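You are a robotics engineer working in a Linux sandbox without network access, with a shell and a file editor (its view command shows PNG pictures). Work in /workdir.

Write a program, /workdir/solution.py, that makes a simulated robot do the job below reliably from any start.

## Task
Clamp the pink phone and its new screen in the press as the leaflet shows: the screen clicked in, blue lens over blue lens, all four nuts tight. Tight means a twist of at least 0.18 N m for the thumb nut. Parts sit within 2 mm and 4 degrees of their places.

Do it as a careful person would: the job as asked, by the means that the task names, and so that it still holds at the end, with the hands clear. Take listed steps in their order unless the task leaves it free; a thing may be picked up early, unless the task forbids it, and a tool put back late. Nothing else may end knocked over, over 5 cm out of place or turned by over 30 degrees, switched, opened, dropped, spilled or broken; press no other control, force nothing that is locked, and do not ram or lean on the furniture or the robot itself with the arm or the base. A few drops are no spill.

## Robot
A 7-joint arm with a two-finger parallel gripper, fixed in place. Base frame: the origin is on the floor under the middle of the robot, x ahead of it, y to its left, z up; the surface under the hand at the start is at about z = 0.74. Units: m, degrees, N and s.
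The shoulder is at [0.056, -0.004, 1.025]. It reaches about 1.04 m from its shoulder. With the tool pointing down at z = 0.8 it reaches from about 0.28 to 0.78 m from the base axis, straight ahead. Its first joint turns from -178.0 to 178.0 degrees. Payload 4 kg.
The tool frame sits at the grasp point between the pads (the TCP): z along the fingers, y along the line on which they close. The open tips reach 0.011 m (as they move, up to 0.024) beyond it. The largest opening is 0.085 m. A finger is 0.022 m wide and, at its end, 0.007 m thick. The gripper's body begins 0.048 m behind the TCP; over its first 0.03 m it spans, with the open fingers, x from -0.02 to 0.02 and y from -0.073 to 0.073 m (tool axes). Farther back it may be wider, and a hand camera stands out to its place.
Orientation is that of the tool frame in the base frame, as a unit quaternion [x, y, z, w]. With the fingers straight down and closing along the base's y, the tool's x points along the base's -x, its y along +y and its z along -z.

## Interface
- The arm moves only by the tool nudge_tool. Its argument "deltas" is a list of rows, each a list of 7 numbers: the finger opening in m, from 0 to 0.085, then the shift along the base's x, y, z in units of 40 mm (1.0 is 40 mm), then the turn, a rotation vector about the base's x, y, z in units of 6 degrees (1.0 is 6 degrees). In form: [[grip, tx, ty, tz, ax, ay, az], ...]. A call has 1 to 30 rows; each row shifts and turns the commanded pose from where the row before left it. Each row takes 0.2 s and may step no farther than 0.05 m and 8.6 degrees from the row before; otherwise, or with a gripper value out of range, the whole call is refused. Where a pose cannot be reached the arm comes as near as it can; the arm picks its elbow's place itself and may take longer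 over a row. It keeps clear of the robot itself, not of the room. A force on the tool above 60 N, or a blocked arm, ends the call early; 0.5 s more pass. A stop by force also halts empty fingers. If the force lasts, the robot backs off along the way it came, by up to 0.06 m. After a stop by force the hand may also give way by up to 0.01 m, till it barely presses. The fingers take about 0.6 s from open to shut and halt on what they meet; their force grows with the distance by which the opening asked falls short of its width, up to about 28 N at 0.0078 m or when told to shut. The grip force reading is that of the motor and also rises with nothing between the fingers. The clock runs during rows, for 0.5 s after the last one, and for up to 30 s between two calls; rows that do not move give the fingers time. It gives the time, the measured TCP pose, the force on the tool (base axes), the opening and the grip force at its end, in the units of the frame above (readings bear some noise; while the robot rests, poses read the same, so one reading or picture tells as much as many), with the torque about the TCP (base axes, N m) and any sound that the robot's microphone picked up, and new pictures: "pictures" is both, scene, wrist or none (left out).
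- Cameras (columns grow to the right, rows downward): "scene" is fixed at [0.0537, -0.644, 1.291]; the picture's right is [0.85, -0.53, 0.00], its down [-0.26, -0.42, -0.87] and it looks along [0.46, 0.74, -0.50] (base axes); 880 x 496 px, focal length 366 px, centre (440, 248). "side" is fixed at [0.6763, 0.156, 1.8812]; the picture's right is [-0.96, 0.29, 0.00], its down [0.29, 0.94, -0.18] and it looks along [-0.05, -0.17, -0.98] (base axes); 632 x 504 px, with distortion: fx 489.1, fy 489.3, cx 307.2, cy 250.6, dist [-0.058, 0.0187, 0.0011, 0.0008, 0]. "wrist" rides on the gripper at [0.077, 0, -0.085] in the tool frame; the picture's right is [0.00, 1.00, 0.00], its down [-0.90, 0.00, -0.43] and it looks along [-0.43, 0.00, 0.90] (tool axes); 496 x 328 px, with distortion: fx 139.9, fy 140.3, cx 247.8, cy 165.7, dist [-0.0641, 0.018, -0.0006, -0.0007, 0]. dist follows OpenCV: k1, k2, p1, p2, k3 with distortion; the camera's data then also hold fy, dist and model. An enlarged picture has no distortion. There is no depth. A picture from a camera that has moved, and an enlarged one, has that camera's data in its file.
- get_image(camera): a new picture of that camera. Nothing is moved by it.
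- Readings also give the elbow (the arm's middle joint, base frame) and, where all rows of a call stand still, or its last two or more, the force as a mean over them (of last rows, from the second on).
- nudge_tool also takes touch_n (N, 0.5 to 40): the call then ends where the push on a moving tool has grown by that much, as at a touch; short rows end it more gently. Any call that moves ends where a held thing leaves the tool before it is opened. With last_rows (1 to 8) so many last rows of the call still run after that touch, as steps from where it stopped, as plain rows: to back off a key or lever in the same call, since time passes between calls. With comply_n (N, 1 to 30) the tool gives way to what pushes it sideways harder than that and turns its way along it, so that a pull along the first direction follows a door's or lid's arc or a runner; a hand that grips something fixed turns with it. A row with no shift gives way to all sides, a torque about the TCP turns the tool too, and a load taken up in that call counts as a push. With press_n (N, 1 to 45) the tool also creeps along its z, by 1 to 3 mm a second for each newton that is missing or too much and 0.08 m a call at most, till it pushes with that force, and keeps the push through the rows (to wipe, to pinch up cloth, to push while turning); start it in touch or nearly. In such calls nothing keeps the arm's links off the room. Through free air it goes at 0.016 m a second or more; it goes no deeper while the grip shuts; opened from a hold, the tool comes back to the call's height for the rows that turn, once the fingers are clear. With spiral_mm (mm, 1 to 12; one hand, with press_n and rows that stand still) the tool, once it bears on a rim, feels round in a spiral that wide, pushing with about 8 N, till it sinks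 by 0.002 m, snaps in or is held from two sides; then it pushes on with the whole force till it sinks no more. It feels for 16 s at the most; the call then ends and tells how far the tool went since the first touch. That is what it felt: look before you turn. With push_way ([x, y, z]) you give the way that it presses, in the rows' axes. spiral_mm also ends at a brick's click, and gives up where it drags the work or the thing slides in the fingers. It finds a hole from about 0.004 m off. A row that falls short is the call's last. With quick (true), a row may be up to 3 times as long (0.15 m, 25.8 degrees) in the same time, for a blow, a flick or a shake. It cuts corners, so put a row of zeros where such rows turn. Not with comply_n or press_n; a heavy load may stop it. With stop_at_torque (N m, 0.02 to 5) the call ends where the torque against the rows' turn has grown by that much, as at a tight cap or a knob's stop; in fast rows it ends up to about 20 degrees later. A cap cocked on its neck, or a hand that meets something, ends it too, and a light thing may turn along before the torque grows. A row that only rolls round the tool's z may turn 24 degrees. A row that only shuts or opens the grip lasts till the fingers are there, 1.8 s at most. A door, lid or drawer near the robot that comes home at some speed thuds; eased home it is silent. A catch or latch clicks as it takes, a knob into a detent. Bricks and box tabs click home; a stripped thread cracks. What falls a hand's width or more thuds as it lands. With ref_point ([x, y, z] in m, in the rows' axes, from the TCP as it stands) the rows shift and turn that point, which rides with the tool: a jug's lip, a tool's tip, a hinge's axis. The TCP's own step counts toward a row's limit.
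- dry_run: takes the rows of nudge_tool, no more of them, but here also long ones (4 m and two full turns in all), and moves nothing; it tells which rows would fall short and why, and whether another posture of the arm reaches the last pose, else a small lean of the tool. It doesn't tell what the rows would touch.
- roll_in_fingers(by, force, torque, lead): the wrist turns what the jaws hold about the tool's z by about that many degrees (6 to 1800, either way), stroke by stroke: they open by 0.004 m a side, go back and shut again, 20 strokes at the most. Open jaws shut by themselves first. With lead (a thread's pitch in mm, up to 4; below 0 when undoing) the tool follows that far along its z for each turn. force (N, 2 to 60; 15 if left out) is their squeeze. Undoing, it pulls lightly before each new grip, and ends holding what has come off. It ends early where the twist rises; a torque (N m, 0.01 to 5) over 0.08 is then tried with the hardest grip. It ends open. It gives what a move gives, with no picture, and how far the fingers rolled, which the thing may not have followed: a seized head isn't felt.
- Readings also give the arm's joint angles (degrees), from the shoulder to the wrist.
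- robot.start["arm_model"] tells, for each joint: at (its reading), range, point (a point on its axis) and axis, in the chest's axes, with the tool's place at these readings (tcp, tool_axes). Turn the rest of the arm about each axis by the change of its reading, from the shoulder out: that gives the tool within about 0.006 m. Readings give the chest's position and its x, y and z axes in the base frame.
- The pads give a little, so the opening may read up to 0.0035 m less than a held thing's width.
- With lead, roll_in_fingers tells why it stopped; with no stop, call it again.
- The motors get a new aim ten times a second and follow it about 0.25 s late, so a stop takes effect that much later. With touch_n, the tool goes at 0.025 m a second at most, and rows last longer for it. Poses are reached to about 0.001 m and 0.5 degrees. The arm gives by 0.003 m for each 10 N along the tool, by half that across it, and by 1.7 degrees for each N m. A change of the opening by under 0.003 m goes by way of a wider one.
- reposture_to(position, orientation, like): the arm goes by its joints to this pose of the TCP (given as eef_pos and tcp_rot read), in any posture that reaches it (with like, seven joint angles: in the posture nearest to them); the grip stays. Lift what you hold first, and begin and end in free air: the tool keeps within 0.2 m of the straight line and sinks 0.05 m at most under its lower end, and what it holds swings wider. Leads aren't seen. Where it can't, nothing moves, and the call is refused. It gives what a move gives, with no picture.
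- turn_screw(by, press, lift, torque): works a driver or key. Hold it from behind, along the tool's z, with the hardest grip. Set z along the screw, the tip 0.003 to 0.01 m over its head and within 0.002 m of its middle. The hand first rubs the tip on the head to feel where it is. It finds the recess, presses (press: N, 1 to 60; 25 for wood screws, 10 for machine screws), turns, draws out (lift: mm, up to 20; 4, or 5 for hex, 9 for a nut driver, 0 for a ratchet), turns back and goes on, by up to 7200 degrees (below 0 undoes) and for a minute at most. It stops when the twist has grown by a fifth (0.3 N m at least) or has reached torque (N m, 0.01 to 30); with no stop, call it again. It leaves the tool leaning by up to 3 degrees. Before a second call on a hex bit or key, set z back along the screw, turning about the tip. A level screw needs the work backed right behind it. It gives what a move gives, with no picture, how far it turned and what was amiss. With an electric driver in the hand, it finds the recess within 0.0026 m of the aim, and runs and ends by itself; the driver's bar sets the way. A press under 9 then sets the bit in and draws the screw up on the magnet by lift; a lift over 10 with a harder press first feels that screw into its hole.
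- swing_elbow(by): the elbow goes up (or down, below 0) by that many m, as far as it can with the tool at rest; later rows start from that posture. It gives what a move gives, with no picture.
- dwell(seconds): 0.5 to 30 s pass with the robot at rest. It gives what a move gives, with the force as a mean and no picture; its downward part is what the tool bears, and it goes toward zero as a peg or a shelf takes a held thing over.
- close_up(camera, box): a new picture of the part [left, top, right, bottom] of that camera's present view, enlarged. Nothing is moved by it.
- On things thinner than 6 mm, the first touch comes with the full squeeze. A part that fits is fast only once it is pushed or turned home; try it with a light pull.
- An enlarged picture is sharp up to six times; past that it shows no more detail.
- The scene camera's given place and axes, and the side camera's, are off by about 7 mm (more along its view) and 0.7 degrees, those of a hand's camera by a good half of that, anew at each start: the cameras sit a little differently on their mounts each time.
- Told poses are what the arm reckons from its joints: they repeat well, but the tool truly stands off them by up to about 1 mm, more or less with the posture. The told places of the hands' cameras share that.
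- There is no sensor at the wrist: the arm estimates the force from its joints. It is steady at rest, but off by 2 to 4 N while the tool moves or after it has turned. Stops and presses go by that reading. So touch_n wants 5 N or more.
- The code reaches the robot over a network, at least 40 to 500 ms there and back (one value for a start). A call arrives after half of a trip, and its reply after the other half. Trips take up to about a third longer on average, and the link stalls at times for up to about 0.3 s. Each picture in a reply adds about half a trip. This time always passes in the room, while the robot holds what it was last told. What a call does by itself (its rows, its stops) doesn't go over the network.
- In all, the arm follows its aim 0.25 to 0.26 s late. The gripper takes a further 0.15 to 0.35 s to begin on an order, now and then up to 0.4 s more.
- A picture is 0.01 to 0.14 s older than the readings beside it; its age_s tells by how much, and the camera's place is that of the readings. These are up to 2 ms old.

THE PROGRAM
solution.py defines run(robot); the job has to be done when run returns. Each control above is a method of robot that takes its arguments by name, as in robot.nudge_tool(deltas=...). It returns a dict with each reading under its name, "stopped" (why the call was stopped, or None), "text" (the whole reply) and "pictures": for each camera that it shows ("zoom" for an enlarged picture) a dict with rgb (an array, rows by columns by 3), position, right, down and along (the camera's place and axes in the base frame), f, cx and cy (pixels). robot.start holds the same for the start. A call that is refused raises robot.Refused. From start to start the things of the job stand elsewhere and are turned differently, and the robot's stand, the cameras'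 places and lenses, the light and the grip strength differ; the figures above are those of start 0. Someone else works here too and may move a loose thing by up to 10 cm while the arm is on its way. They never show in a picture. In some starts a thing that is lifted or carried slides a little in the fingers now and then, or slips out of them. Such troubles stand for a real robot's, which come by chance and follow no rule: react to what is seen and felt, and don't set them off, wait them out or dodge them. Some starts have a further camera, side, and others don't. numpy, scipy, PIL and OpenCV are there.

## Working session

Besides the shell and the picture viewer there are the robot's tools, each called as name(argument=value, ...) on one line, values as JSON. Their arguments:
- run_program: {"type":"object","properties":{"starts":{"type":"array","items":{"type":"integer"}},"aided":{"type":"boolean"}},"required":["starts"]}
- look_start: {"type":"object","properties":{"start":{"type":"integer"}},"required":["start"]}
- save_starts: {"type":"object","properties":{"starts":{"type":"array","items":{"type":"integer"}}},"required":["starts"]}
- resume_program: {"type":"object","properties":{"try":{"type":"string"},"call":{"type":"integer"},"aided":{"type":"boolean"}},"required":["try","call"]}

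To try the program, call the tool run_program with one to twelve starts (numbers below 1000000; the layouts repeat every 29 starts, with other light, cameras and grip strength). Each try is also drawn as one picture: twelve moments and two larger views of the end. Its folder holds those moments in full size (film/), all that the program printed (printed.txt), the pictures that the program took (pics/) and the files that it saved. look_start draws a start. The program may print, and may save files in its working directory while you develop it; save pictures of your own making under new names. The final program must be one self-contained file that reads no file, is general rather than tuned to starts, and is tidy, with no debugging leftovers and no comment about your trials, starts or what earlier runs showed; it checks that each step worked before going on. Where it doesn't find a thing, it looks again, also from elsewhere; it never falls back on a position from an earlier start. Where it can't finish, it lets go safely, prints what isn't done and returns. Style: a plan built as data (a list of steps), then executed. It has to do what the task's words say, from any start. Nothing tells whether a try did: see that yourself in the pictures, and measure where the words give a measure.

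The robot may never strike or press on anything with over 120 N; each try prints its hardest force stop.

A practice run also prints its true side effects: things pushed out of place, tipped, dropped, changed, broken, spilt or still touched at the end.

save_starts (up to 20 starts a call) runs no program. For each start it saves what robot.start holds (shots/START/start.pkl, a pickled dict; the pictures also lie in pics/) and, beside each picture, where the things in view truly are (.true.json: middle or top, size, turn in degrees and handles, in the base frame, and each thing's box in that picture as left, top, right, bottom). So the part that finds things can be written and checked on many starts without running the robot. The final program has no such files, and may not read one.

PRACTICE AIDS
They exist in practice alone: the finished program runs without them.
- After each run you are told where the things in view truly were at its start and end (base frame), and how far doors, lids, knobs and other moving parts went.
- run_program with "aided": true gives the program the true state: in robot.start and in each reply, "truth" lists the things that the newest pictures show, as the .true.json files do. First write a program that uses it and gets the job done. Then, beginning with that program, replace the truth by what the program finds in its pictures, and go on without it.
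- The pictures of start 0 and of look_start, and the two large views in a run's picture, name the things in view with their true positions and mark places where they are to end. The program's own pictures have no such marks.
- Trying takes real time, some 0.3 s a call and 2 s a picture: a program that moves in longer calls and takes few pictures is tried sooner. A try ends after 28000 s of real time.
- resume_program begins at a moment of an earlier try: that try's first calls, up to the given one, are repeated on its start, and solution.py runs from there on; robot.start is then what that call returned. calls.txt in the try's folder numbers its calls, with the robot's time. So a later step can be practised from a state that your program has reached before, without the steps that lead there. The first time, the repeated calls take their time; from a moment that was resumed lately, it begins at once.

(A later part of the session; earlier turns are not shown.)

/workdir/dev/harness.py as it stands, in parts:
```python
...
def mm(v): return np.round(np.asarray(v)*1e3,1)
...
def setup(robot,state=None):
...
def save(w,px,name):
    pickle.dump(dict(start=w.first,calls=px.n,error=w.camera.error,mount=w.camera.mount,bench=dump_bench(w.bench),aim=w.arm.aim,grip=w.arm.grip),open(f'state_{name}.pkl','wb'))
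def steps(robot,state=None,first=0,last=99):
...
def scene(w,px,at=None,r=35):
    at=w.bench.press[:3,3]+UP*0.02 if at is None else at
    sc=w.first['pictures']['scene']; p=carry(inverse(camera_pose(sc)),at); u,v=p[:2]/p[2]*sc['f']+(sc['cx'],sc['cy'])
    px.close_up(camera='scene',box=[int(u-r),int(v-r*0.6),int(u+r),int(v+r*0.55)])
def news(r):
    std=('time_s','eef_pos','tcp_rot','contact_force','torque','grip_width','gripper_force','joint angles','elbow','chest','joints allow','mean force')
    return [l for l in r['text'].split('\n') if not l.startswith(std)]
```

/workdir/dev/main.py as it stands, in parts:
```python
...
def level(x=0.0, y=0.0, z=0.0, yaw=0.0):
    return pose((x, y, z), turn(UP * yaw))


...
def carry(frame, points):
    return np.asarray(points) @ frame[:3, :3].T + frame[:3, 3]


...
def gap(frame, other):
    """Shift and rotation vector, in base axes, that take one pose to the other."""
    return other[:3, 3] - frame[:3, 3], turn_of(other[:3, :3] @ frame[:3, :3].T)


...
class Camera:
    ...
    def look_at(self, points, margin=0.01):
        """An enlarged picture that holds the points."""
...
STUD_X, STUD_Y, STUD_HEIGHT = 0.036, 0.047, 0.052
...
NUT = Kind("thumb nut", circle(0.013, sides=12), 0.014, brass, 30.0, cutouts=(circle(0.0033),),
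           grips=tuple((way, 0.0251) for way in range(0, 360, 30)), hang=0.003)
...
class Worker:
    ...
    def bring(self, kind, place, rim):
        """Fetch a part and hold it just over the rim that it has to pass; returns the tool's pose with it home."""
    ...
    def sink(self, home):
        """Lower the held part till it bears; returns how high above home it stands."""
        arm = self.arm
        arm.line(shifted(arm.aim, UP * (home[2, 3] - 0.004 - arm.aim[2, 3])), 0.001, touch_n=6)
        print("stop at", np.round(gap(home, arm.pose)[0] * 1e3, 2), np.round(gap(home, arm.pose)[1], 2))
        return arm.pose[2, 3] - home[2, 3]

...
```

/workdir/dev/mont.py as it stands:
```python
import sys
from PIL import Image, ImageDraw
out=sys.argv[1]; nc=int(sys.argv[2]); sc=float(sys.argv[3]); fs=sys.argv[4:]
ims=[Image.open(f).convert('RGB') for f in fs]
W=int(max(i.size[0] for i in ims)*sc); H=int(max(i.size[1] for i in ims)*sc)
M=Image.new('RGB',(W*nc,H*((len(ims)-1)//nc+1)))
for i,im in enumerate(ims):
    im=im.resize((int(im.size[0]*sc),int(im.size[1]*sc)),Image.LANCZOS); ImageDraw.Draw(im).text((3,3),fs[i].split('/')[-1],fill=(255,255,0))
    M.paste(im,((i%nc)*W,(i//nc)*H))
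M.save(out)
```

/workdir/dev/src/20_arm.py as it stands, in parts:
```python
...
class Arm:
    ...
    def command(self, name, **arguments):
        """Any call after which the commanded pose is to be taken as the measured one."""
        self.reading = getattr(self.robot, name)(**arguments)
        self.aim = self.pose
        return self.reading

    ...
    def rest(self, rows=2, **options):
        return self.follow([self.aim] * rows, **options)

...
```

View /workdir/start0/pics/000_scene.png

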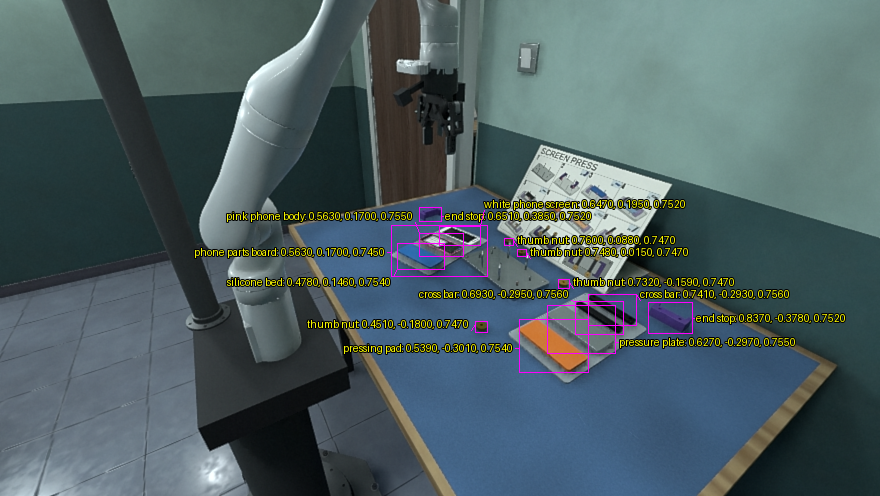

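```bash
cd /workdir; ls; ls runs runs/015_start0 runs/015_start0/pics | head -100; cat shots/0/pics/*scene*.true.json | head -150; ls dev
```

```text
dev
pics
runs
shots
solution.py
start0
runs:
002_start0
003_start0
004_start0
005_start0
006_start0
006_start13
006_start6
007_start0
008_start0
009_start0
010_start0
011_start0
012_start0
013_start0
014_start0
015_start0

runs/015_start0:
calls.txt
film
film.png
m000.pkl
m001.pkl
m002.pkl
m003.pkl
m004.pkl
m005.pkl
m006.pkl
m007.pkl
m008.pkl
m009.pkl
m010.pkl
m011.pkl
m012.pkl
m013.pkl
m014.pkl
m015.pkl
m016.pkl
m017.pkl
m018.pkl
m019.pkl
m020.pkl
m021.pkl
m022.pkl
m023.pkl
m024.pkl
pics
printed.txt
solution.py
state_10.pkl
state_7.pkl
state_8.pkl
state_9.pkl
trace.txt

runs/015_start0/pics:
278_zoom.json
278_zoom.png
284_zoom.json
284_zoom.png
295_zoom.json
295_zoom.png
297_zoom.json
297_zoom.png
306_zoom.json
306_zoom.png
311_zoom.json
311_zoom.png
323_zoom.json
323_zoom.png
325_zoom.json
325_zoom.png
335_zoom.json
335_zoom.png
341_zoom.json
341_zoom.png
352_zoom.json
352_zoom.png
354_zoom.json
354_zoom.png
362_zoom.json
362_zoom.png
367_zoom.json
367_zoom.png
385_zoom.json
385_zoom.png
397_zoom.json
397_zoom.png
399_zoom.json
399_zoom.png
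410_zoom.json
410_zoom.png
411_zoom.json
411_zoom.png
{"time_s": 0.0, "things": [{"name": "end stop", "centre": [0.837, -0.378, 0.752], "size": [0.034, 0.076, 0.024], "yaw": -176.0, "tilt": 0, "foot_top_z": [0.74, 0.764], "box": [648, 302, 692, 333]}, {"name": "end stop", "centre": [0.651, 0.385, 0.752], "size": [0.034, 0.076, 0.024], "yaw": 97.0, "tilt": 0, "foot_top_z": [0.74, 0.764], "box": [419, 207, 441, 221]}, {"name": "silicone bed", "centre": [0.478, 0.146, 0.754], "size": [0.136, 0.059, 0.006], "yaw": -74.0, "tilt": 0, "foot_top_z": [0.751, 0.757], "box": [397, 243, 444, 269]}, {"name": "pink phone body", "centre": [0.563, 0.17, 0.755], "size": [0.136, 0.059, 0.008], "yaw": -74.0, "tilt": 0, "foot_top_z": [0.751, 0.759], "box": [419, 233, 463, 256]}, {"name": "pressing pad", "centre": [0.539, -0.301, 0.754], "size": [0.136, 0.059, 0.007], "yaw": -88.0, "tilt": 0, "foot_top_z": [0.751, 0.758], "box": [519, 319, 588, 372]}, {"name": "pressure plate", "centre": [0.627, -0.297, 0.755], "size": [0.136, 0.059, 0.008], "yaw": -88.0, "tilt": 0, "foot_top_z": [0.751, 0.759], "box": [547, 305, 615, 353]}, {"name": "cross bar", "centre": [0.693, -0.295, 0.756], "size": [0.114, 0.018, 0.01], "yaw": -88.0, "tilt": 0, "foot_top_z": [0.751, 0.761], "box": [575, 301, 623, 334]}, {"name": "cross bar", "centre": [0.741, -0.293, 0.756], "size": [0.114, 0.018, 0.01], "yaw": -88.0, "tilt": 0, "foot_top_z": [0.751, 0.761], "box": [588, 294, 636, 325]}, {"name": "white phone screen", "centre": [0.647, 0.195, 0.752], "size": [0.133, 0.056, 0.003], "yaw": -74.0, "tilt": 0, "foot_top_z": [0.751, 0.754], "box": [439, 226, 480, 245]}, {"name": "thumb nut", "centre": [0.748, 0.015, 0.747], "size": [0.026, 0.026, 0.014], "yaw": 57.0, "tilt": 0, "foot_top_z": [0.74, 0.754], "box": [517, 249,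 526, 256]}, {"name": "thumb nut", "centre": [0.451, -0.18, 0.747], "size": [0.026, 0.026, 0.014], "yaw": -130.0, "tilt": 0, "foot_top_z": [0.74, 0.754], "box": [475, 321, 487, 332]}, {"name": "thumb nut", "centre": [0.76, 0.088, 0.747], "size": [0.026, 0.026, 0.014], "yaw": 87.0, "tilt": 0, "foot_top_z": [0.74, 0.754], "box": [504, 238, 513, 245]}, {"name": "thumb nut", "centre": [0.732, -0.159, 0.747], "size": [0.026, 0.026, 0.014], "yaw": -105.0, "tilt": 0, "foot_top_z": [0.74, 0.754], "box": [558, 279, 569, 288]}, {"name": "phone parts board", "centre": [0.563, 0.17, 0.745], "size": [0.16, 0.27, 0.011], "yaw": -74.0, "tilt": 0, "foot_top_z": [0.74, 0.751], "box": [391, 225, 487, 276]}]}__pycache__
build.sh
cal0.npy
cal0.py
cal1.npy
cal1.py
harness.py
lib0.py
main.py
mont.py
prof.py
show.py
src
t_find.py
t_reach.py
truth.py
vis0.py
```

```bash
cd /workdir; ls pics runs/002_start0/pics runs/003_start0/pics runs/004_start0/pics | head -80; ls /tmp/*.png 2>/dev/null | head -50
```

```text
pics:
a.png
b.png
m_scene.png
m_side.png
m_wrist.png

runs/002_start0/pics:
000_scene.json
000_scene.png
000_side.json
000_side.png
000_wrist.json
000_wrist.png
001_zoom.json
001_zoom.png
002_zoom.json
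002_zoom.png
003_zoom.json
003_zoom.png
004_zoom.json
004_zoom.png
005_zoom.json
005_zoom.png
006_zoom.json
006_zoom.png
007_zoom.json
007_zoom.png
008_zoom.json
008_zoom.png
009_zoom.json
009_zoom.png

runs/003_start0/pics:
000_scene.json
000_scene.png
000_side.json
000_side.png
000_wrist.json
000_wrist.png
002_zoom.json
002_zoom.png
003_wrist.json
003_wrist.png
005_zoom.json
005_zoom.png
006_zoom.json
006_zoom.png
007_zoom.json
007_zoom.png
009_zoom.json
009_zoom.png
011_zoom.json
011_zoom.png
013_zoom.json
013_zoom.png
014_zoom.json
014_zoom.png
016_zoom.json
016_zoom.png
019_zoom.json
019_zoom.png
020_zoom.json
020_zoom.png
023_zoom.json
023_zoom.png
024_zoom.json
024_zoom.png
025_zoom.json
025_zoom.png
028_zoom.json
028_zoom.png
032_zoom.json
032_zoom.png
035_zoom.json
035_zoom.png

runs/004_start0/pics:
000_scene.json
000_scene.png
/tmp/a.png
/tmp/m.png
```

```bash
cd /workdir; python3 dev/mont.py /tmp/m.png 3 0.6 runs/002_start0/pics/00[1-9]_zoom.png
```

```text
(no output)
```

View /tmp/m.png

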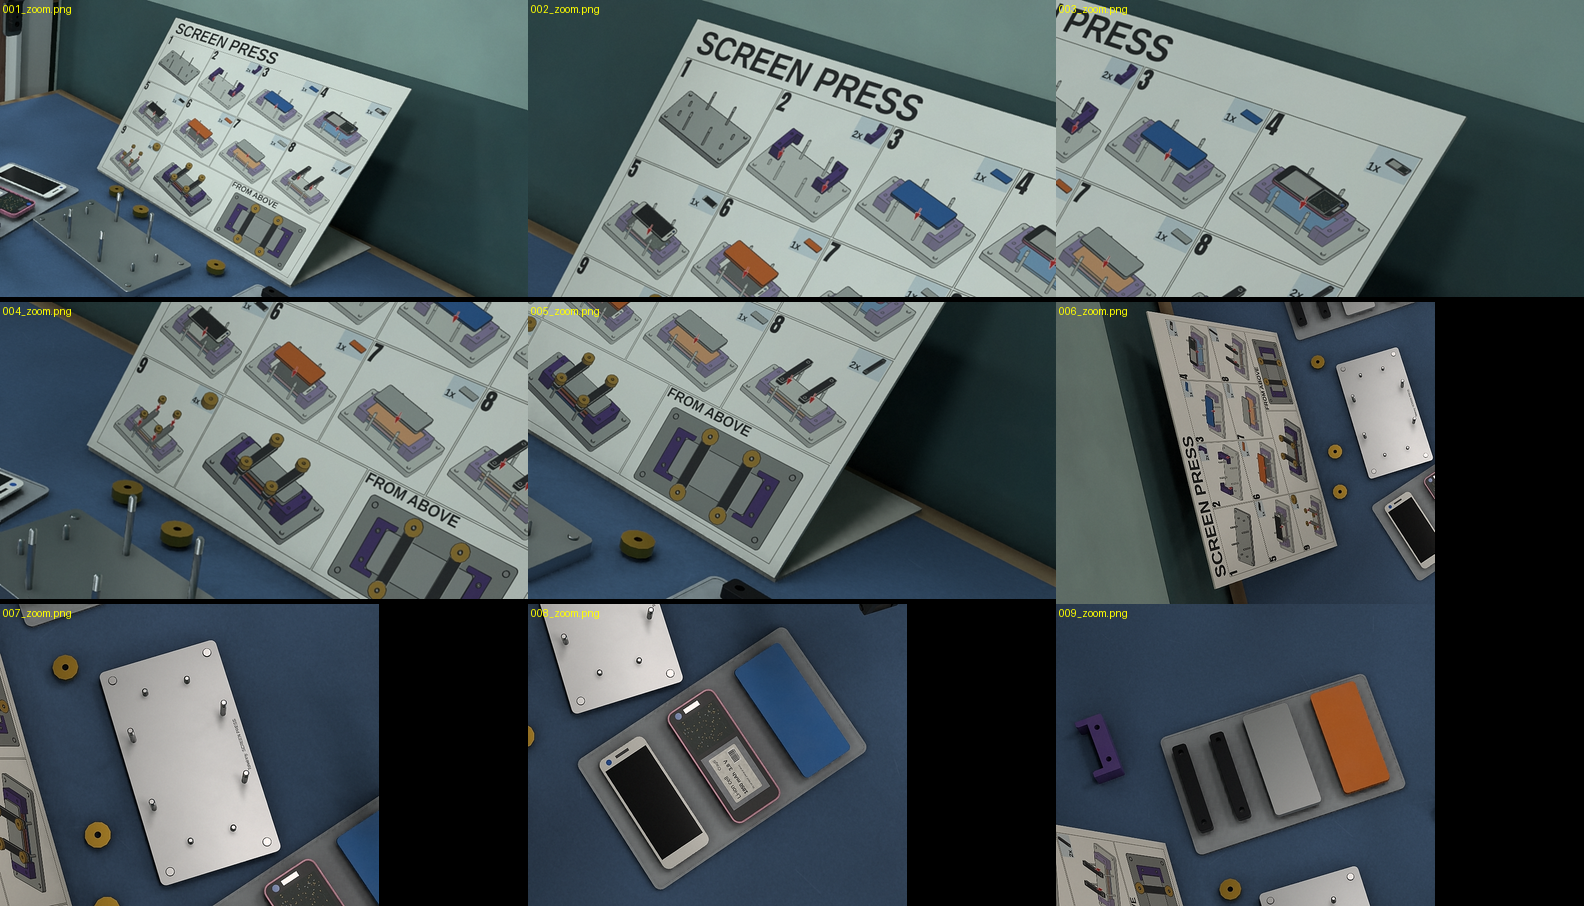

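```bash
cd /workdir; cat > solution.py <<'EOF'
import sys
sys.path.insert(0,'/workdir/dev')
from harness import *
def run(robot):
    w,px=setup(robot,'/workdir/runs/015_start0/state_10.pkl')
    arm,bench=w.arm,w.bench
    t=time.process_time()
    home,place=w.bring(NUT,level(STUD_X,-STUD_Y,0.054),STUD_HEIGHT)
    print('cpu',time.process_time()-t,'in hand',mm(w.in_hand[:3,3]))
    scene(w,px,r=25)
    save(w,px,'nut_over'); pickle.dump((home,place,w.in_hand),open('nut.pkl','wb')); print('over at call',px.n)
    h=w.sink(home)
    print(h,news(arm.reading))
    scene(w,px,r=25)
    arm.rest(2,press_n=10,spiral_mm=3)
    print(mm(gap(home,arm.pose)[0]),news(arm.reading),arm.reading['contact_force'])
    scene(w,px,r=25)
    print('call',px.n)
    r=arm.command('roll_in_fingers',by=720,lead=1.0,torque=0.08)
    print(mm(gap(home,arm.pose)[0]),r['text'])
    print({k:v for k,v in r.items() if k not in('text',)})
    scene(w,px,r=25)
    w.camera.look_at(carry(bench.press@place,NUT.points),0.02)
EOF
```

```text
(no output)
```

resume_program(try="015_start0", call=366)

```text
start 0: the program crashed; ended at 532 s after 16 calls; force stops 0; side effects: none; picture: runs/016_start0/film.png
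truly, at the start (base frame, m): end stop middle [0.837, -0.378, 0.752], turned -176.0 degrees; end stop middle [0.651, 0.385, 0.752], turned 97.0 degrees; silicone bed middle [0.478, 0.146, 0.754], turned -74.0 degrees; pink phone body middle [0.563, 0.17, 0.755], turned -74.0 degrees; pressing pad middle [0.539, -0.301, 0.754], turned -88.0 degrees; pressure plate middle [0.627, -0.297, 0.755], turned -88.0 degrees; cross bar middle [0.693, -0.295, 0.756], turned -88.0 degrees; cross bar middle [0.741, -0.293, 0.756], turned -88.0 degrees; white phone screen middle [0.647, 0.195, 0.752], turned -74.0 degrees; thumb nut middle [0.748, 0.015, 0.747], turned 57.0 degrees; thumb nut middle [0.451, -0.18, 0.747], turned -130.0 degrees; thumb nut middle [0.76, 0.088, 0.747], turned 87.0 degrees; thumb nut middle [0.732, -0.159, 0.747], turned -105.0 degrees; phone parts board middle [0.563, 0.17, 0.745], turned -74.0 degrees
truly, at the end (base frame, m): end stop middle [0.64, 0.042, 0.766], turned 91.0 degrees; end stop middle [0.64, -0.102, 0.766], turned -91.0 degrees; pink phone body middle [0.641, -0.031, 0.764], turned -90.0 degrees; pressing pad middle [0.641, -0.03, 0.772], turned -90.0 degrees; pressure plate middle [0.641, -0.03, 0.78], turned -90.0 degrees; cross bar middle [0.641, -0.065, 0.789], turned 0.0 degrees; cross bar middle [0.558, -0.112, 0.766], turned 14.0 degrees; white phone screen middle [0.641, -0.031, 0.768], turned -91.0 degrees; thumb nut middle [0.748, 0.015, 0.747], turned 57.0 degrees; thumb nut middle [0.455, -0.135, 0.747], turned -112.0 degrees; thumb nut middle [0.76, 0.088, 0.747], turned 87.0 degrees; thumb nut middle [0.732, -0.159, 0.747], turned -105.0 degrees; press parts board middle [0.627, -0.297, 0.745], turned -88.0 degrees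; phone parts board middle [0.563, 0.17, 0.745], turned -74.0 degrees
Traceback (most recent call last):
  File "solution.py", line 8, in run
    home,place=w.bring(NUT,level(STUD_X,-STUD_Y,0.054),STUD_HEIGHT)
               ~~~~~~~^^^^^^^^^^^^^^^^^^^^^^^^^^^^^^^^^^^^^^^^^^^^^
  File "/workdir/dev/main.py", line 1099, in bring
    place = inverse(bench.press) @ self.fetch(kind, [bench.press @ place @ level(yaw=yaw) for yaw in turns])
                                   ~~~~~~~~~~^^^^^^^^^^^^^^^^^^^^^^^^^^^^^^^^^^^^^^^^^^^^^^^^^^^^^^^^^^^^^^^
  File "/workdir/dev/main.py", line 1083, in fetch
    self.pick(part, grip)
    ~~~~~~~~~^^^^^^^^^^^^
  File "/workdir/dev/main.py", line 1013, in pick
    self.check_hold()
    ~~~~~~~~~~~~~~~^^
  File "/workdir/dev/main.py", line 1019, in check_hold
    raise Trouble(f"the {self.held.kind.name} is not in the fingers")
main.Trouble: the thumb nut is not in the fingers
```

```bash
cd /workdir; cat runs/016_start0/trace.txt | cut -c1-260; tail -5 runs/015_start0/calls.txt; wc -l runs/015_start0/calls.txt; grep -n "" runs/015_start0/trace.txt | tail -5 | cut -c1-200; cat runs/015_start0/printed.txt | tail
```

```text
367 nudge_tool {'deltas': 1} t=515.9 p=[0.6005, -0.1266, 0.8482] F=[-2.4, -0.7, -1.5] w=0.0392 j=[-7, 44, 11, 79, -9, 59, -5]  {'mean force': [-2.64, -0.7, -1.24]}
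368 nudge_tool {'deltas': 9} t=518.3 p=[0.4119, -0.3115, 0.8197] F=[-1.2, -0.2, 0.9] w=0.0392 j=[-32, 38, 14, 100, -12, 44, 11]  
369 nudge_tool {'deltas': 1} t=519.1 p=[0.4117, -0.3113, 0.8059] F=[-2.2, 0.5, 1.4] w=0.0392 j=[-33, 39, 14, 100, -13, 42, 11]  
370 nudge_tool {'deltas': 1} t=520.0 p=[0.4119, -0.3114, 0.8063] F=[-1.8, 0.2, 1.2] w=0.0392 j=[-33, 39, 14, 100, -13, 42, 11]  {'mean force': [-2.03, -0.13, 1.44]}
371 close_up {'camera': 'wrist', 'box': [108, 186, 191, 241]}
   measure#0 inspect thumb nut fit=1.00 looks=1.00 d=[ 0.1 -0.6 -0.2] r=[ 0.03  0.02 -7.78]
372 nudge_tool {'deltas': 4} t=521.7 p=[0.4313, -0.2446, 0.7892] F=[-4.4, -1.8, -0.3] w=0.0392 j=[-25, 39, 12, 106, -13, 36, 8]  
373 nudge_tool {'deltas': 6, 'touch_n': 10} t=523.5 p=[0.4307, -0.2446, 0.7674] F=[1.5, 0.9, 1.8] w=0.0392 j=[-26, 41, 11, 107, -13, 33, 8]  
374 nudge_tool {'deltas': 1, 'touch_n': 10} t=524.3 p=[0.4317, -0.2454, 0.7673] F=[-0.4, -0.2, -0.8] w=0.0392 j=[-26, 41, 11, 107, -13, 33, 8]  {'mean force': [-0.39, -0.48, -0.25]}
375 nudge_tool {'deltas': 2} t=525.3 p=[0.4411, -0.2121, 0.7677] F=[-2.1, -1.8, -0.2] w=0.0392 j=[-22, 41, 10, 108, -12, 32, 9]  
376 nudge_tool {'deltas': 1} t=526.2 p=[0.4454, -0.1962, 0.7677] F=[-1.0, -0.3, -2.2] w=0.0392 j=[-21, 40, 9, 109, -11, 32, 9]  
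377 nudge_tool {'deltas': 1} t=527.0 p=[0.4479, -0.1868, 0.7677] F=[0.1, -2.0, -1.7] w=0.0392 j=[-20, 40, 8, 110, -11, 31, 10]  
378 nudge_tool {'deltas': 1} t=527.8 p=[0.4495, -0.1824, 0.7682] F=[-1.8, -2.1, -0.6] w=0.0389 j=[-20, 40, 8, 110, -11, 31, 10]  
379 nudge_tool {'deltas': 1} t=528.6 p=[0.4499, -0.1816, 0.7675] F=[0.2, 0.6, -2.1] w=0.0392 j=[-19, 40, 9, 110, -10, 32, 10]  
380 nudge_tool {'deltas': 1} t=529.5 p=[0.4504, -0.1808, 0.7676] F=[-0.4, -2.0, -2.1] w=0.0389 j=[-19, 40, 9, 110, -10, 31, 9]  
381 nudge_tool {'deltas': 1} t=530.3 p=[0.4504, -0.1791, 0.7677] F=[1.3, -0.4, -0.7] w=0.0392 j=[-19, 40, 8, 110, -10, 31, 10]  
382 nudge_tool {'deltas': 3} t=531.9 p=[0.4504, -0.1791, 0.7677] F=[0.3, -0.8, -1.3] w=0.0159 j=[-19, 40, 8, 110, -10, 31, 10]  {'mean force': [0.44, -0.67, -1.2]}
363 505.0 s nudge_tool
364 506.6 s nudge_tool
365 508.1 s nudge_tool
366 508.2 s close_up
367 508.5 s close_up
367 runs/015_start0/calls.txt
151:364 nudge_tool {'deltas': 3} t=506.6 p=[0.6397, 0.006, 0.8137] F=[0.0, 2.6, -1.2] w=0.0281 j=[3, 50, 5, 74, -5, 57, 3]  {'mean force': [0.02, 0.78, -0.64]}
152:365 nudge_tool {'deltas': 4} t=508.1 p=[0.6389, 0.0058, 0.8495] F=[0.6, 0.2, -1.7] w=0.0281 j=[3, 47, 5, 73, -4, 61, 3]  
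153:366 close_up {'camera': 'wrist', 'box': [160, 105, 333, 220]}
154:   measure#24 inspect cross bar fit=0.70 looks=1.00 d=[-1.9 -0.4  1.3] r=[-0.08 -0.42  0.09]
155:367 close_up {'camera': 'scene', 'box': [460, 234, 550, 286]}
stop at [ 0.09 -0.28 -0.38] [ 0.06  0.04 -0.25]
placed [ 0.92 -1.82  0.37] [ 0.61 -0.01 -0.3 ]
== 7 lay on the plate done; state_8 at call 295
stop at [ 0.01 -0.09  8.39] [ 0.27 -0.19  0.05]
spiral [-0.09 -0.19 -0.21] stopped in row 2: it sank and bears again, or is held from two sides; the commanded pose is now the measured one
placed [2.01 0.48 1.76] [ 0.07  0.63 -0.02]
== 8 set the first bar done; state_9 at call 320
stop at [ 0.11 -0.3   0.22] [-0.09 -0.02  0.32]
placed [ 1.75 -0.17  1.61] [-0.01  0.41  0.42]
== 9 set the second bar done; state_10 at call 366
```

View /workdir/runs/016_start0/film.png

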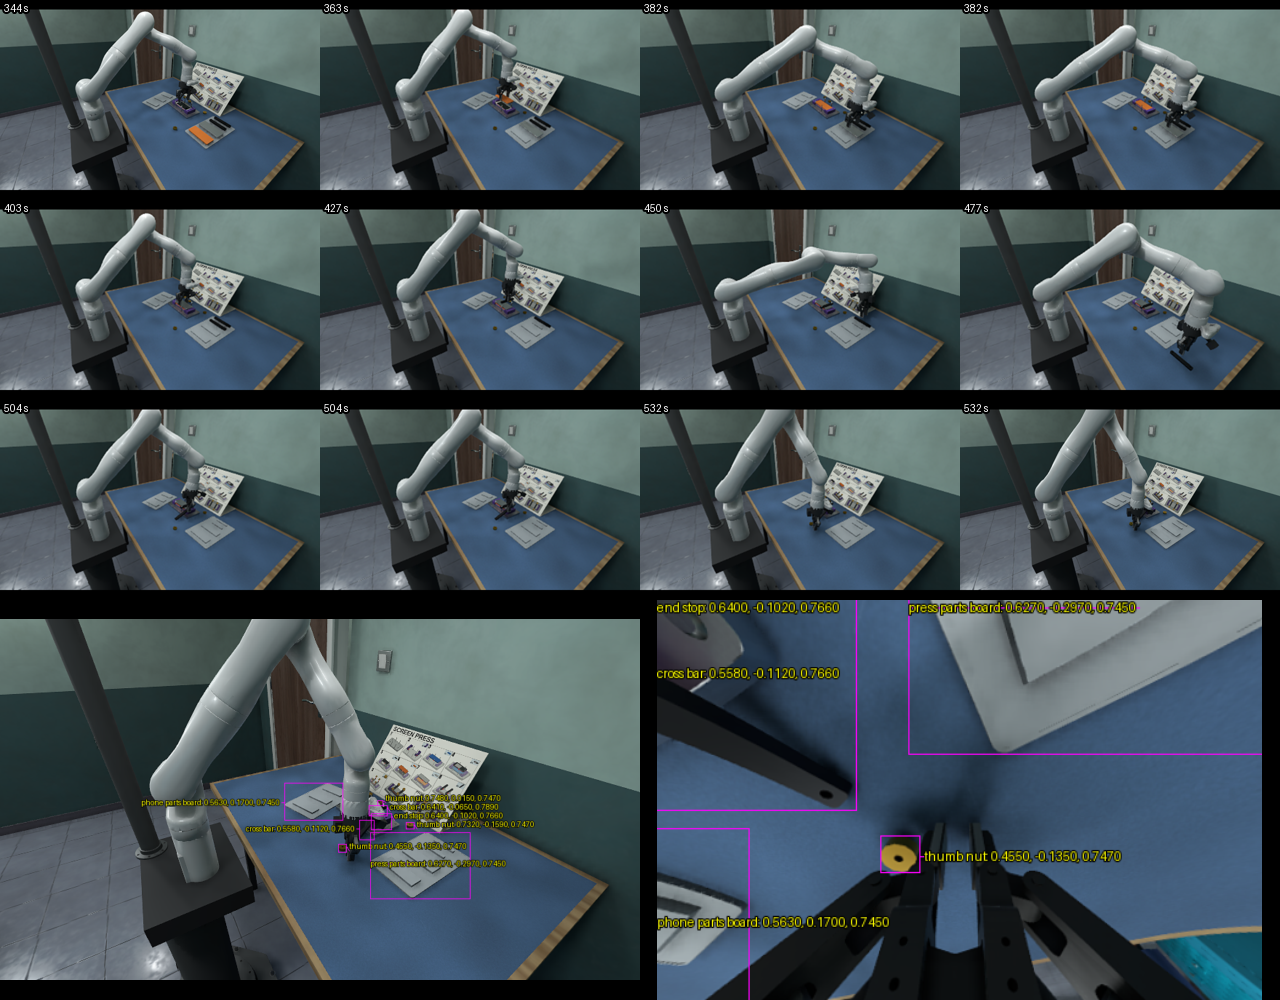

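```bash
cd /workdir; paste runs/015_start0/calls.txt runs/016_start0/calls.txt | sed -n '236,370p' | awk '{d=$6-$2; if (d!=p || NR==1) print; p=d}' | head -30; sed -n '/^320 /,/^352 /p' runs/015_start0/trace.txt | cut -c1-220; ls runs/016_start0/film runs/015_start0/film
```

```text
236 339.7 s nudge_tool	236 339.7 s nudge_tool
284 397.6 s nudge_tool	284 397.2 s nudge_tool
285 397.7 s close_up	285 397.4 s close_up
286 398.9 s nudge_tool	286 398.6 s nudge_tool
287 400.5 s nudge_tool	287 399.4 s nudge_tool
288 401.4 s nudge_tool	288 400.3 s nudge_tool
290 403.0 s nudge_tool	290 401.9 s nudge_tool
291 403.9 s nudge_tool	291 402.8 s nudge_tool
292 406.3 s nudge_tool	292 404.4 s nudge_tool
293 407.9 s nudge_tool	293 406.2 s nudge_tool
295 409.4 s close_up	295 407.8 s close_up
296 410.7 s nudge_tool	296 409.0 s nudge_tool
297 413.4 s nudge_tool	297 412.3 s nudge_tool
298 414.6 s nudge_tool	298 413.7 s nudge_tool
299 415.4 s nudge_tool	299 415.3 s nudge_tool
300 415.5 s close_up	300 415.4 s close_up
301 416.7 s nudge_tool	301 416.6 s nudge_tool
302 418.3 s nudge_tool	302 418.4 s nudge_tool
304 420.7 s nudge_tool	304 420.8 s nudge_tool
305 422.1 s nudge_tool	305 422.2 s nudge_tool
306 423.1 s nudge_tool	306 423.1 s nudge_tool
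307 426.6 s nudge_tool	307 426.7 s nudge_tool
308 427.4 s nudge_tool	308 427.5 s nudge_tool
310 429.1 s nudge_tool	310 429.2 s nudge_tool
311 429.2 s close_up	311 429.3 s close_up
313 430.6 s close_up	313 430.7 s close_up
315 432.4 s nudge_tool	315 432.5 s nudge_tool
316 437.2 s nudge_tool	316 438.7 s nudge_tool
317 440.2 s nudge_tool	317 441.2 s nudge_tool
318 442.0 s nudge_tool	318 443.3 s nudge_tool
320 close_up {'camera': 'wrist', 'box': [160, 108, 334, 223]}
   measure#17 inspect cross bar fit=0.62 looks=1.00 d=[-1.9 -0.5  1.8] r=[ 0.08 -1.4  -0.04]
== 9 set the second bar
321 nudge_tool {'deltas': 1} t=445.0 p=[0.6408, -0.0656, 0.8454] F=[1.3, 0.4, -1.2] w=0.0321 j=[-5, 47, 4, 72, -4, 60, 10]  {'mean force': [0.9, 0.82, -1.81]}
322 nudge_tool {'deltas': 16} t=448.9 p=[0.7409, -0.2876, 0.8195] F=[0.6, 1.2, -2.3] w=0.0321 j=[-20, 73, -8, 23, 20, 81, 107]  
323 nudge_tool {'deltas': 1} t=449.7 p=[0.741, -0.2875, 0.8097] F=[-1.4, -0.6, -0.6] w=0.0321 j=[-20, 73, -8, 23, 20, 80, 107]  
324 nudge_tool {'deltas': 1} t=450.5 p=[0.7415, -0.2873, 0.8104] F=[-0.7, -1.1, -1.9] w=0.0321 j=[-20, 73, -8, 24, 20, 80, 107]  {'mean force': [-0.32, -0.68, -1.58]}
325 close_up {'camera': 'wrist', 'box': [151, 93, 338, 217]}
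   measure#18 inspect cross bar fit=0.96 looks=0.94 d=[-0.9 -0.4  0.8] r=[ 0.01 -0.29  0.04]
326 nudge_tool {'deltas': 1} t=451.8 p=[0.7411, -0.2882, 0.7945] F=[-0.4, -0.6, -0.7] w=0.0321 j=[-20, 74, -8, 23, 20, 79, 107]  
327 nudge_tool {'deltas': 5, 'touch_n': 10} t=453.5 p=[0.7409, -0.2881, 0.7763] F=[1.7, 1.9, 1.8] w=0.0321 j=[-20, 75, -8, 24, 20, 77, 106]  
328 nudge_tool {'deltas': 1, 'touch_n': 10} t=454.3 p=[0.7414, -0.2881, 0.7768] F=[-0.5, 1.1, 1.0] w=0.0321 j=[-20, 75, -8, 24, 20, 77, 106]  {'mean force': [-0.23, 0.53, 0.79]}
329 nudge_tool {'deltas': 3} t=455.9 p=[0.7415, -0.2881, 0.7769] F=[-0.1, 1.2, -0.2] w=0.0181 j=[-20, 75, -8, 24, 20, 77, 106]  {'mean force': [-0.1, 1.19, 0.0]}
330 nudge_tool {'deltas': 4} t=457.4 p=[0.741, -0.2877, 0.807] F=[-1.3, -0.7, -3.2] w=0.0181 j=[-20, 74, -8, 22, 20, 80, 107]  
331 nudge_tool {'deltas': 1} t=458.4 p=[0.7407, -0.2878, 0.8191] F=[-1.7, 1.7, -2.4] w=0.0181 j=[-20, 73, -8, 21, 19, 82, 107]  
332 nudge_tool {'deltas': 10} t=461.0 p=[0.506, -0.4553, 0.8199] F=[0.4, -1.2, -0.9] w=0.0181 j=[-46, 51, -10, 71, 22, 52, 120]  
333 nudge_tool {'deltas': 2} t=462.0 p=[0.5061, -0.4548, 0.7799] F=[-0.1, -0.9, 0.0] w=0.0181 j=[-46, 54, -9, 73, 23, 47, 118]  
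334 nudge_tool {'deltas': 1} t=462.9 p=[0.5058, -0.4548, 0.7801] F=[0.4, -0.3, -1.2] w=0.0181 j=[-46, 55, -9, 73, 23, 47, 118]  {'mean force': [0.3, -0.36, -1.13]}
335 nudge_tool {'deltas': 9, 'touch_n': 6} t=465.2 p=[0.506, -0.4546, 0.7663] F=[-0.7, 1.0, 1.5] w=0.0181 j=[-46, 56, -9, 73, 23, 46, 118] stopped in row 9: the force on the tool changed by as much a 
336 nudge_tool {'deltas': 3} t=466.7 p=[0.506, -0.4546, 0.7663] F=[-0.7, 1.1, -0.5] w=0.0281 j=[-46, 56, -9, 73, 23, 46, 118]  {'mean force': [-0.47, 0.72, -0.2]}
337 nudge_tool {'deltas': 4} t=468.1 p=[0.5061, -0.4556, 0.8018] F=[-0.9, 2.8, -2.7] w=0.0281 j=[-46, 53, -10, 72, 23, 49, 119]  
338 nudge_tool {'deltas': 1} t=469.4 p=[0.506, -0.4544, 0.8201] F=[-0.4, 0.0, 0.7] w=0.0321 j=[-46, 51, -10, 71, 22, 52, 120]  
339 nudge_tool {'deltas': 27} t=475.5 p=[0.5058, -0.4598, 0.8201] F=[-0.5, 2.0, -1.4] w=0.0321 j=[-36, 58, 25, 57, -22, 69, -30]  
340 nudge_tool {'deltas': 1} t=476.3 p=[0.5063, -0.4603, 0.8027] F=[-1.4, -0.1, -1.3] w=0.0321 j=[-36, 59, 24, 58, -23, 67, -30]  
341 nudge_tool {'deltas': 1} t=477.1 p=[0.5061, -0.4601, 0.8027] F=[-2.2, -1.1, -1.0] w=0.0321 j=[-36, 59, 24, 58, -23, 67, -30]  {'mean force': [-1.52, -0.6, -0.84]}
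342 close_up {'camera': 'wrist', 'box': [153, 101, 342, 226]}
   measure#19 inspect cross bar fit=0.94 looks=1.00 d=[ 0.2 -1.2  0.6] r=[-0.    0.15  0.05]
343 nudge_tool {'deltas': 1} t=478.3 p=[0.5066, -0.4594, 0.7868] F=[-1.8, 1.5, -0.6] w=0.0321 j=[-36, 60, 24, 59, -23, 65, -30]  
344 nudge_tool {'deltas': 5, 'touch_n': 10} t=479.9 p=[0.5069, -0.4594, 0.7685] F=[1.6, 0.0, 1.0] w=0.0321 j=[-36, 62, 24, 59, -23, 63, -29]  
345 nudge_tool {'deltas': 1, 'touch_n': 10} t=480.7 p=[0.5069, -0.4594, 0.7681] F=[-0.9, -0.4, -0.4] w=0.0321 j=[-36, 62, 24, 59, -23, 63, -29]  {'mean force': [-0.59, 0.04, -0.14]}
346 nudge_tool {'deltas': 3} t=482.4 p=[0.5069, -0.4594, 0.7683] F=[0.8, -0.9, 0.8] w=0.0181 j=[-36, 62, 24, 59, -23, 63, -29]  {'mean force': [0.57, -0.33, 0.51]}
347 nudge_tool {'deltas': 4} t=483.8 p=[0.507, -0.4603, 0.7984] F=[1.4, -2.5, -0.3] w=0.0181 j=[-36, 60, 24, 58, -23, 67, -30]  
348 nudge_tool {'deltas': 2} t=484.8 p=[0.5066, -0.4601, 0.821] F=[0.8, -2.0, -1.4] w=0.0181 j=[-36, 58, 25, 57, -22, 69, -30]  
349 nudge_tool {'deltas': 15} t=488.4 p=[0.6409, 0.0071, 0.8543] F=[2.1, 0.0, -1.1] w=0.0181 j=[3, 46, 5, 72, -4, 62, 2]  
350 nudge_tool {'deltas': 1} t=489.3 p=[0.6409, 0.0073, 0.8542] F=[1.2, 0.3, 0.1] w=0.0181 j=[3, 46, 5, 72, -4, 62, 2]  {'mean force': [0.8, -0.3, 0.02]}
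351 nudge_tool {'deltas': 1} t=490.1 p=[0.6409, 0.0073, 0.8543] F=[0.7, -0.8, 0.0] w=0.0181 j=[3, 46, 5, 72, -4, 62, 2]  {'mean force': [0.92, -0.67, 0.14]}
352 nudge_tool {'deltas': 1} t=490.9 p=[0.6396, 0.007, 0.8544] F=[3.0, -1.0, -0.6] w=0.0181 j=[3, 46, 5, 73, -4, 61, 2]  
runs/015_start0/film:
00_297s.png
01_314s.png
02_333s.png
03_351s.png
04_373s.png
05_392s.png
06_392s.png
07_413s.png
08_437s.png
09_461s.png
10_488s.png
11_509s.png

runs/016_start0/film:
00_344s.png
01_363s.png
02_382s.png
03_382s.png
04_403s.png
05_427s.png
06_450s.png
07_477s.png
08_504s.png
09_504s.png
10_532s.png
11_532s.png
```

```bash
cd /workdir; sed -n '/^276 /,/^300 /p' runs/015_start0/trace.txt | cut -c1-250; paste runs/015_start0/calls.txt runs/016_start0/calls.txt | sed -n '278,296p'
```

```text
276 nudge_tool {'deltas': 3} t=387.7 p=[0.627, -0.2954, 0.7709] F=[-1.6, 1.4, -3.1] w=0.0589 j=[-18, 61, 22, 60, -21, 62, -48]  {'mean force': [-1.91, 0.84, -1.72]}
277 nudge_tool {'deltas': 4} t=389.1 p=[0.6271, -0.2952, 0.8004] F=[-0.3, 0.9, -4.2] w=0.0589 j=[-18, 59, 22, 59, -21, 66, -49]  
278 nudge_tool {'deltas': 1} t=390.0 p=[0.6272, -0.2954, 0.819] F=[-0.3, 0.1, -4.3] w=0.0589 j=[-18, 58, 23, 58, -20, 68, -49]  
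279 nudge_tool {'deltas': 9} t=392.4 p=[0.6399, -0.0284, 0.8458] F=[-0.2, 0.5, -2.8] w=0.0589 j=[10, 48, 24, 74, -20, 62, -73]  
280 nudge_tool {'deltas': 1} t=393.2 p=[0.64, -0.0287, 0.8457] F=[0.0, 0.9, -3.5] w=0.0589 j=[10, 48, 24, 74, -20, 62, -73]  {'mean force': [-0.4, 0.45, -3.2]}
281 nudge_tool {'deltas': 1} t=394.1 p=[0.6399, -0.0287, 0.8456] F=[-0.3, -0.4, -3.6] w=0.0589 j=[10, 48, 24, 74, -20, 62, -73]  {'mean force': [-0.26, 0.32, -3.47]}
282 nudge_tool {'deltas': 1} t=394.9 p=[0.6398, -0.0288, 0.8453] F=[-1.1, -0.4, -5.0] w=0.0589 j=[10, 48, 24, 74, -20, 62, -73]  
283 close_up {'camera': 'wrist', 'box': [85, 44, 410, 259]}
   measure#7 look_in_hand pressure plate fit=0.97 looks=1.00 d=[-0.4 -1.   2.3] r=[-0.06  1.24  0.52]
   measure#8 look_in_hand press fit=1.00 looks=1.00 d=[-0.1  0.1  0.1] r=[-0.   -0.    0.01]
284 nudge_tool {'deltas': 5} t=397.6 p=[0.6401, -0.0298, 0.8016] F=[-0.8, 1.9, -2.1] w=0.0589 j=[8, 51, 23, 76, -22, 57, -72]  
285 close_up {'camera': 'wrist', 'box': [65, 19, 428, 259]}
   measure#9 look_in_hand pressure plate fit=0.95 looks=1.00 d=[-0.5  0.4 -1.3] r=[ 0.02 -1.76 -0.12]
   measure#10 look_in_hand press fit=0.99 looks=1.00 d=[-0.   0.2  0.2] r=[-0.   -0.    0.02]
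286 nudge_tool {'deltas': 1, 'touch_n': 10} t=398.9 p=[0.6403, -0.0286, 0.7994] F=[-0.5, -3.2, -2.8] w=0.0589 j=[9, 52, 23, 76, -21, 56, -73]  
287 nudge_tool {'deltas': 1} t=400.5 p=[0.6395, -0.0283, 0.7993] F=[-1.8, -0.2, -2.7] w=0.0589 j=[9, 52, 23, 76, -21, 56, -73]  
288 nudge_tool {'deltas': 1} t=401.4 p=[0.6397, -0.0284, 0.7996] F=[-0.8, -0.1, -2.5] w=0.0589 j=[9, 52, 23, 76, -21, 56, -73]  
289 nudge_tool {'deltas': 1} t=402.2 p=[0.6407, -0.029, 0.7987] F=[-1.0, -0.9, -2.9] w=0.0589 j=[9, 52, 23, 76, -21, 56, -72]  
290 nudge_tool {'deltas': 1} t=403.0 p=[0.6399, -0.0283, 0.7999] F=[0.1, -2.0, -2.3] w=0.0589 j=[9, 52, 23, 76, -21, 56, -72]  
291 nudge_tool {'deltas': 1} t=403.9 p=[0.64, -0.0286, 0.7989] F=[-0.5, -1.3, -2.2] w=0.0589 j=[9, 52, 23, 76, -21, 56, -73]  
292 nudge_tool {'deltas': 8, 'touch_n': 6} t=406.3 p=[0.6402, -0.0288, 0.7955] F=[-0.9, -1.6, -2.4] w=0.0589 j=[9, 52, 23, 76, -22, 56, -72] stopped in row 8: the force on the tool changed by as much a 
293 nudge_tool {'deltas': 3} t=407.9 p=[0.6397, -0.0284, 0.7955] F=[1.3, -2.6, 1.9] w=0.0697 j=[9, 52, 23, 76, -22, 56, -72]  {'mean force': [0.46, -1.79, -0.34]}
294 nudge_tool {'deltas': 4} t=409.3 p=[0.6402, -0.0286, 0.8308] F=[-0.5, -1.4, -2.2] w=0.0697 j=[10, 49, 24, 75, -20, 60, -73]  
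295 close_up {'camera': 'wrist', 'box': [140, 91, 354, 233]}
   measure#11 inspect pressure plate fit=0.94 looks=1.00 d=[-1.6 -0.7  0.6] r=[-0.05 -0.56 -0.07]
== 8 set the first bar
296 nudge_tool {'deltas': 2} t=410.7 p=[0.6402, -0.0289, 0.8549] F=[0.0, -2.6, -1.1] w=0.0316 j=[10, 48, 24, 73, -20, 63, -74]  
297 nudge_tool {'deltas': 9} t=413.4 p=[0.6922, -0.2915, 0.855] F=[-2.5, -1.3, -1.6] w=0.0316 j=[-20, 66, 22, 32, -21, 85, -57]  
298 nudge_tool {'deltas': 3} t=414.6 p=[0.6925, -0.291, 0.8122] F=[-0.9, -0.5, 0.0] w=0.0316 j=[-19, 68, 22, 36, -21, 79, -56]  
299 nudge_tool {'deltas': 1} t=415.4 p=[0.6925, -0.2911, 0.8122] F=[-2.8, -0.2, -0.2] w=0.0316 j=[-19, 68, 22, 36, -21, 79, -56]  {'mean force': [-2.7, 0.01, -0.38]}
300 close_up {'camera': 'wrist', 'box': [151, 101, 342, 228]}
278 390.0 s nudge_tool	278 390.0 s nudge_tool
279 392.4 s nudge_tool	279 392.4 s nudge_tool
280 393.2 s nudge_tool	280 393.2 s nudge_tool
281 394.1 s nudge_tool	281 394.1 s nudge_tool
282 394.9 s nudge_tool	282 394.9 s nudge_tool
283 395.0 s close_up	283 395.0 s close_up
284 397.6 s nudge_tool	284 397.2 s nudge_tool
285 397.7 s close_up	285 397.4 s close_up
286 398.9 s nudge_tool	286 398.6 s nudge_tool
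287 400.5 s nudge_tool	287 399.4 s nudge_tool
288 401.4 s nudge_tool	288 400.3 s nudge_tool
289 402.2 s nudge_tool	289 401.1 s nudge_tool
290 403.0 s nudge_tool	290 401.9 s nudge_tool
291 403.9 s nudge_tool	291 402.8 s nudge_tool
292 406.3 s nudge_tool	292 404.4 s nudge_tool
293 407.9 s nudge_tool	293 406.2 s nudge_tool
294 409.3 s nudge_tool	294 407.6 s nudge_tool
295 409.4 s close_up	295 407.8 s close_up
296 410.7 s nudge_tool	296 409.0 s nudge_tool
```

```bash
cd /workdir; cat > solution.py <<'EOF'
import sys
sys.path.insert(0,'/workdir/dev')
from harness import *
def run(robot):
    w,px=steps(robot)
    arm,bench=w.arm,w.bench
    t=time.process_time()
    home,place=w.bring(NUT,level(STUD_X,-STUD_Y,0.054),STUD_HEIGHT)
    print('cpu',time.process_time()-t,'in hand',mm(w.in_hand[:3,3]))
    scene(w,px,r=25)
    save(w,px,'nut_over'); pickle.dump((home,place,w.in_hand),open('nut.pkl','wb')); print('over at call',px.n)
    h=w.sink(home)
    print(h,news(arm.reading))
    scene(w,px,r=25)
    arm.rest(2,press_n=10,spiral_mm=3)
    print(mm(gap(home,arm.pose)[0]),news(arm.reading),arm.reading['contact_force'])
    scene(w,px,r=25)
    print('call',px.n)
    for by,tq in ((720,0.08),(1800,0.08),(1800,0.08),(720,0.25)):
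        r=arm.command('roll_in_fingers',by=by,lead=1.0,torque=tq)
        print(px.n,mm(gap(home,arm.pose)[0]),np.round(gap(home,arm.pose)[1],1),r['time_s'],r['grip_width'],r['joint angles'][6],r['torque'],news(r))
        scene(w,px,r=25)
    print({k:v for k,v in r.items() if k not in('text',)})
    w.camera.look_at(carry(bench.press@place,NUT.points),0.02)
EOF
```

```text
(no output)
```

run_program(starts=[0])

```text
start 0: the program crashed; ended at 253 s after 143 calls; force stops 0; side effects: none; picture: runs/017_start0/film.png
truly, at the start (base frame, m): end stop middle [0.837, -0.378, 0.752], turned -176.0 degrees; end stop middle [0.651, 0.385, 0.752], turned 97.0 degrees; silicone bed middle [0.478, 0.146, 0.754], turned -74.0 degrees; pink phone body middle [0.563, 0.17, 0.755], turned -74.0 degrees; pressing pad middle [0.539, -0.301, 0.754], turned -88.0 degrees; pressure plate middle [0.627, -0.297, 0.755], turned -88.0 degrees; cross bar middle [0.693, -0.295, 0.756], turned -88.0 degrees; cross bar middle [0.741, -0.293, 0.756], turned -88.0 degrees; white phone screen middle [0.647, 0.195, 0.752], turned -74.0 degrees; thumb nut middle [0.748, 0.015, 0.747], turned 57.0 degrees; thumb nut middle [0.451, -0.18, 0.747], turned -130.0 degrees; thumb nut middle [0.76, 0.088, 0.747], turned 87.0 degrees; thumb nut middle [0.732, -0.159, 0.747], turned -105.0 degrees; phone parts board middle [0.563, 0.17, 0.745], turned -74.0 degrees
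truly, at the end (base frame, m): end stop middle [0.64, 0.042, 0.766], turned 90.0 degrees; end stop middle [0.64, -0.101, 0.766], turned -90.0 degrees; silicone bed middle [0.64, -0.03, 0.757], turned 91.0 degrees; pink phone body middle [0.563, 0.17, 0.755], turned -74.0 degrees; pressing pad middle [0.539, -0.301, 0.754], turned -88.0 degrees; pressure plate middle [0.627, -0.297, 0.755], turned -88.0 degrees; cross bar middle [0.693, -0.295, 0.756], turned -88.0 degrees; cross bar middle [0.741, -0.293, 0.756], turned -88.0 degrees; white phone screen middle [0.647, 0.195, 0.752], turned -74.0 degrees; thumb nut middle [0.748, 0.015, 0.747], turned 57.0 degrees; thumb nut middle [0.451, -0.18, 0.747], turned -130.0 degrees; thumb nut middle [0.76, 0.088, 0.747], turned 87.0 degrees; thumb nut middle [0.732, -0.159, 0.747], turned -105.0 degrees; press parts board middle [0.627, -0.297, 0.745], turned -88.0 degrees; phone parts board middle [0.563, 0.17, 0.745], turned -74.0 degrees
== 0 survey the table done; state_1 at call 38
stop at [-0.23  0.16 -0.23] [ 0.05  0.2  -0.1 ]
placed [ 0.34  0.23 -0.19] [ 0.25  0.18 -0.08]
== 1 set the first end stop done; state_2 at call 63
stop at [ 0.16 -0.35 -0.42] [-0.13  0.11 -0.09]
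placed [ 0.34 -0.45 -0.02] [ 0.81 -0.16 -0.09]
== 2 set the second end stop done; state_3 at call 108
stop at [ 0.14 -0.05 22.03] [0.09 0.16 0.1 ]
spiral [-0.86  0.95 -0.27] None
Traceback (most recent call last):
  File "/workdir/dev/harness.py", line 64, in steps
    try: action(w,*args)
         ~~~~~~^^^^^^^^^
  File "/workdir/dev/main.py", line 1123, in seat
    self.inspect(part, 0.003, 0.003, 2.0)
    ~~~~~~~~~~~~^^^^^^^^^^^^^^^^^^^^^^^^^
  File "/workdir/dev/main.py", line 981, in inspect
    raise Trouble(f"the {part.kind.name} is not where it was expected")
main.Trouble: the silicone bed is not where it was expected
Traceback (most recent call last):
  File "solution.py", line 8, in run
    home,place=w.bring(NUT,level(STUD_X,-STUD_Y,0.054),STUD_HEIGHT)
               ~~~~~~~^^^^^^^^^^^^^^^^^^^^^^^^^^^^^^^^^^^^^^^^^^^^^
  File "/workdir/dev/main.py", line 1099, in bring
    place = inverse(bench.press) @ self.fetch(kind, [bench.press @ place @ level(yaw=yaw) for yaw in turns])
                                   ~~~~~~~~~~^^^^^^^^^^^^^^^^^^^^^^^^^^^^^^^^^^^^^^^^^^^^^^^^^^^^^^^^^^^^^^^
  File "/workdir/dev/main.py", line 1083, in fetch
    self.pick(part, grip)
    ~~~~~~~~~^^^^^^^^^^^^
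  File "/workdir/dev/main.py", line 1008, in pick
    self.expect(arm.line(shifted(tool, UP * (part.kind.thickness + 0.008))) or arm.line(tool, 0.004, touch_n=10))
    ~~~~~~~~~~~^^^^^^^^^^^^^^^^^^^^^^^^^^^^^^^^^^^^^^^^^^^^^^^^^^^^^^^^^^^^^^^^^^^^^^^^^^^^^^^^^^^^^^^^^^^^^^^^^^
  File "/workdir/dev/main.py", line 965, in expect
    raise Trouble(f"the arm stopped: {stopped}")
main.Trouble: the arm stopped: stopped in row 6: the force on the tool changed by as much as was asked; the commanded pose now lies on the row's line, as far along as the tool got
```

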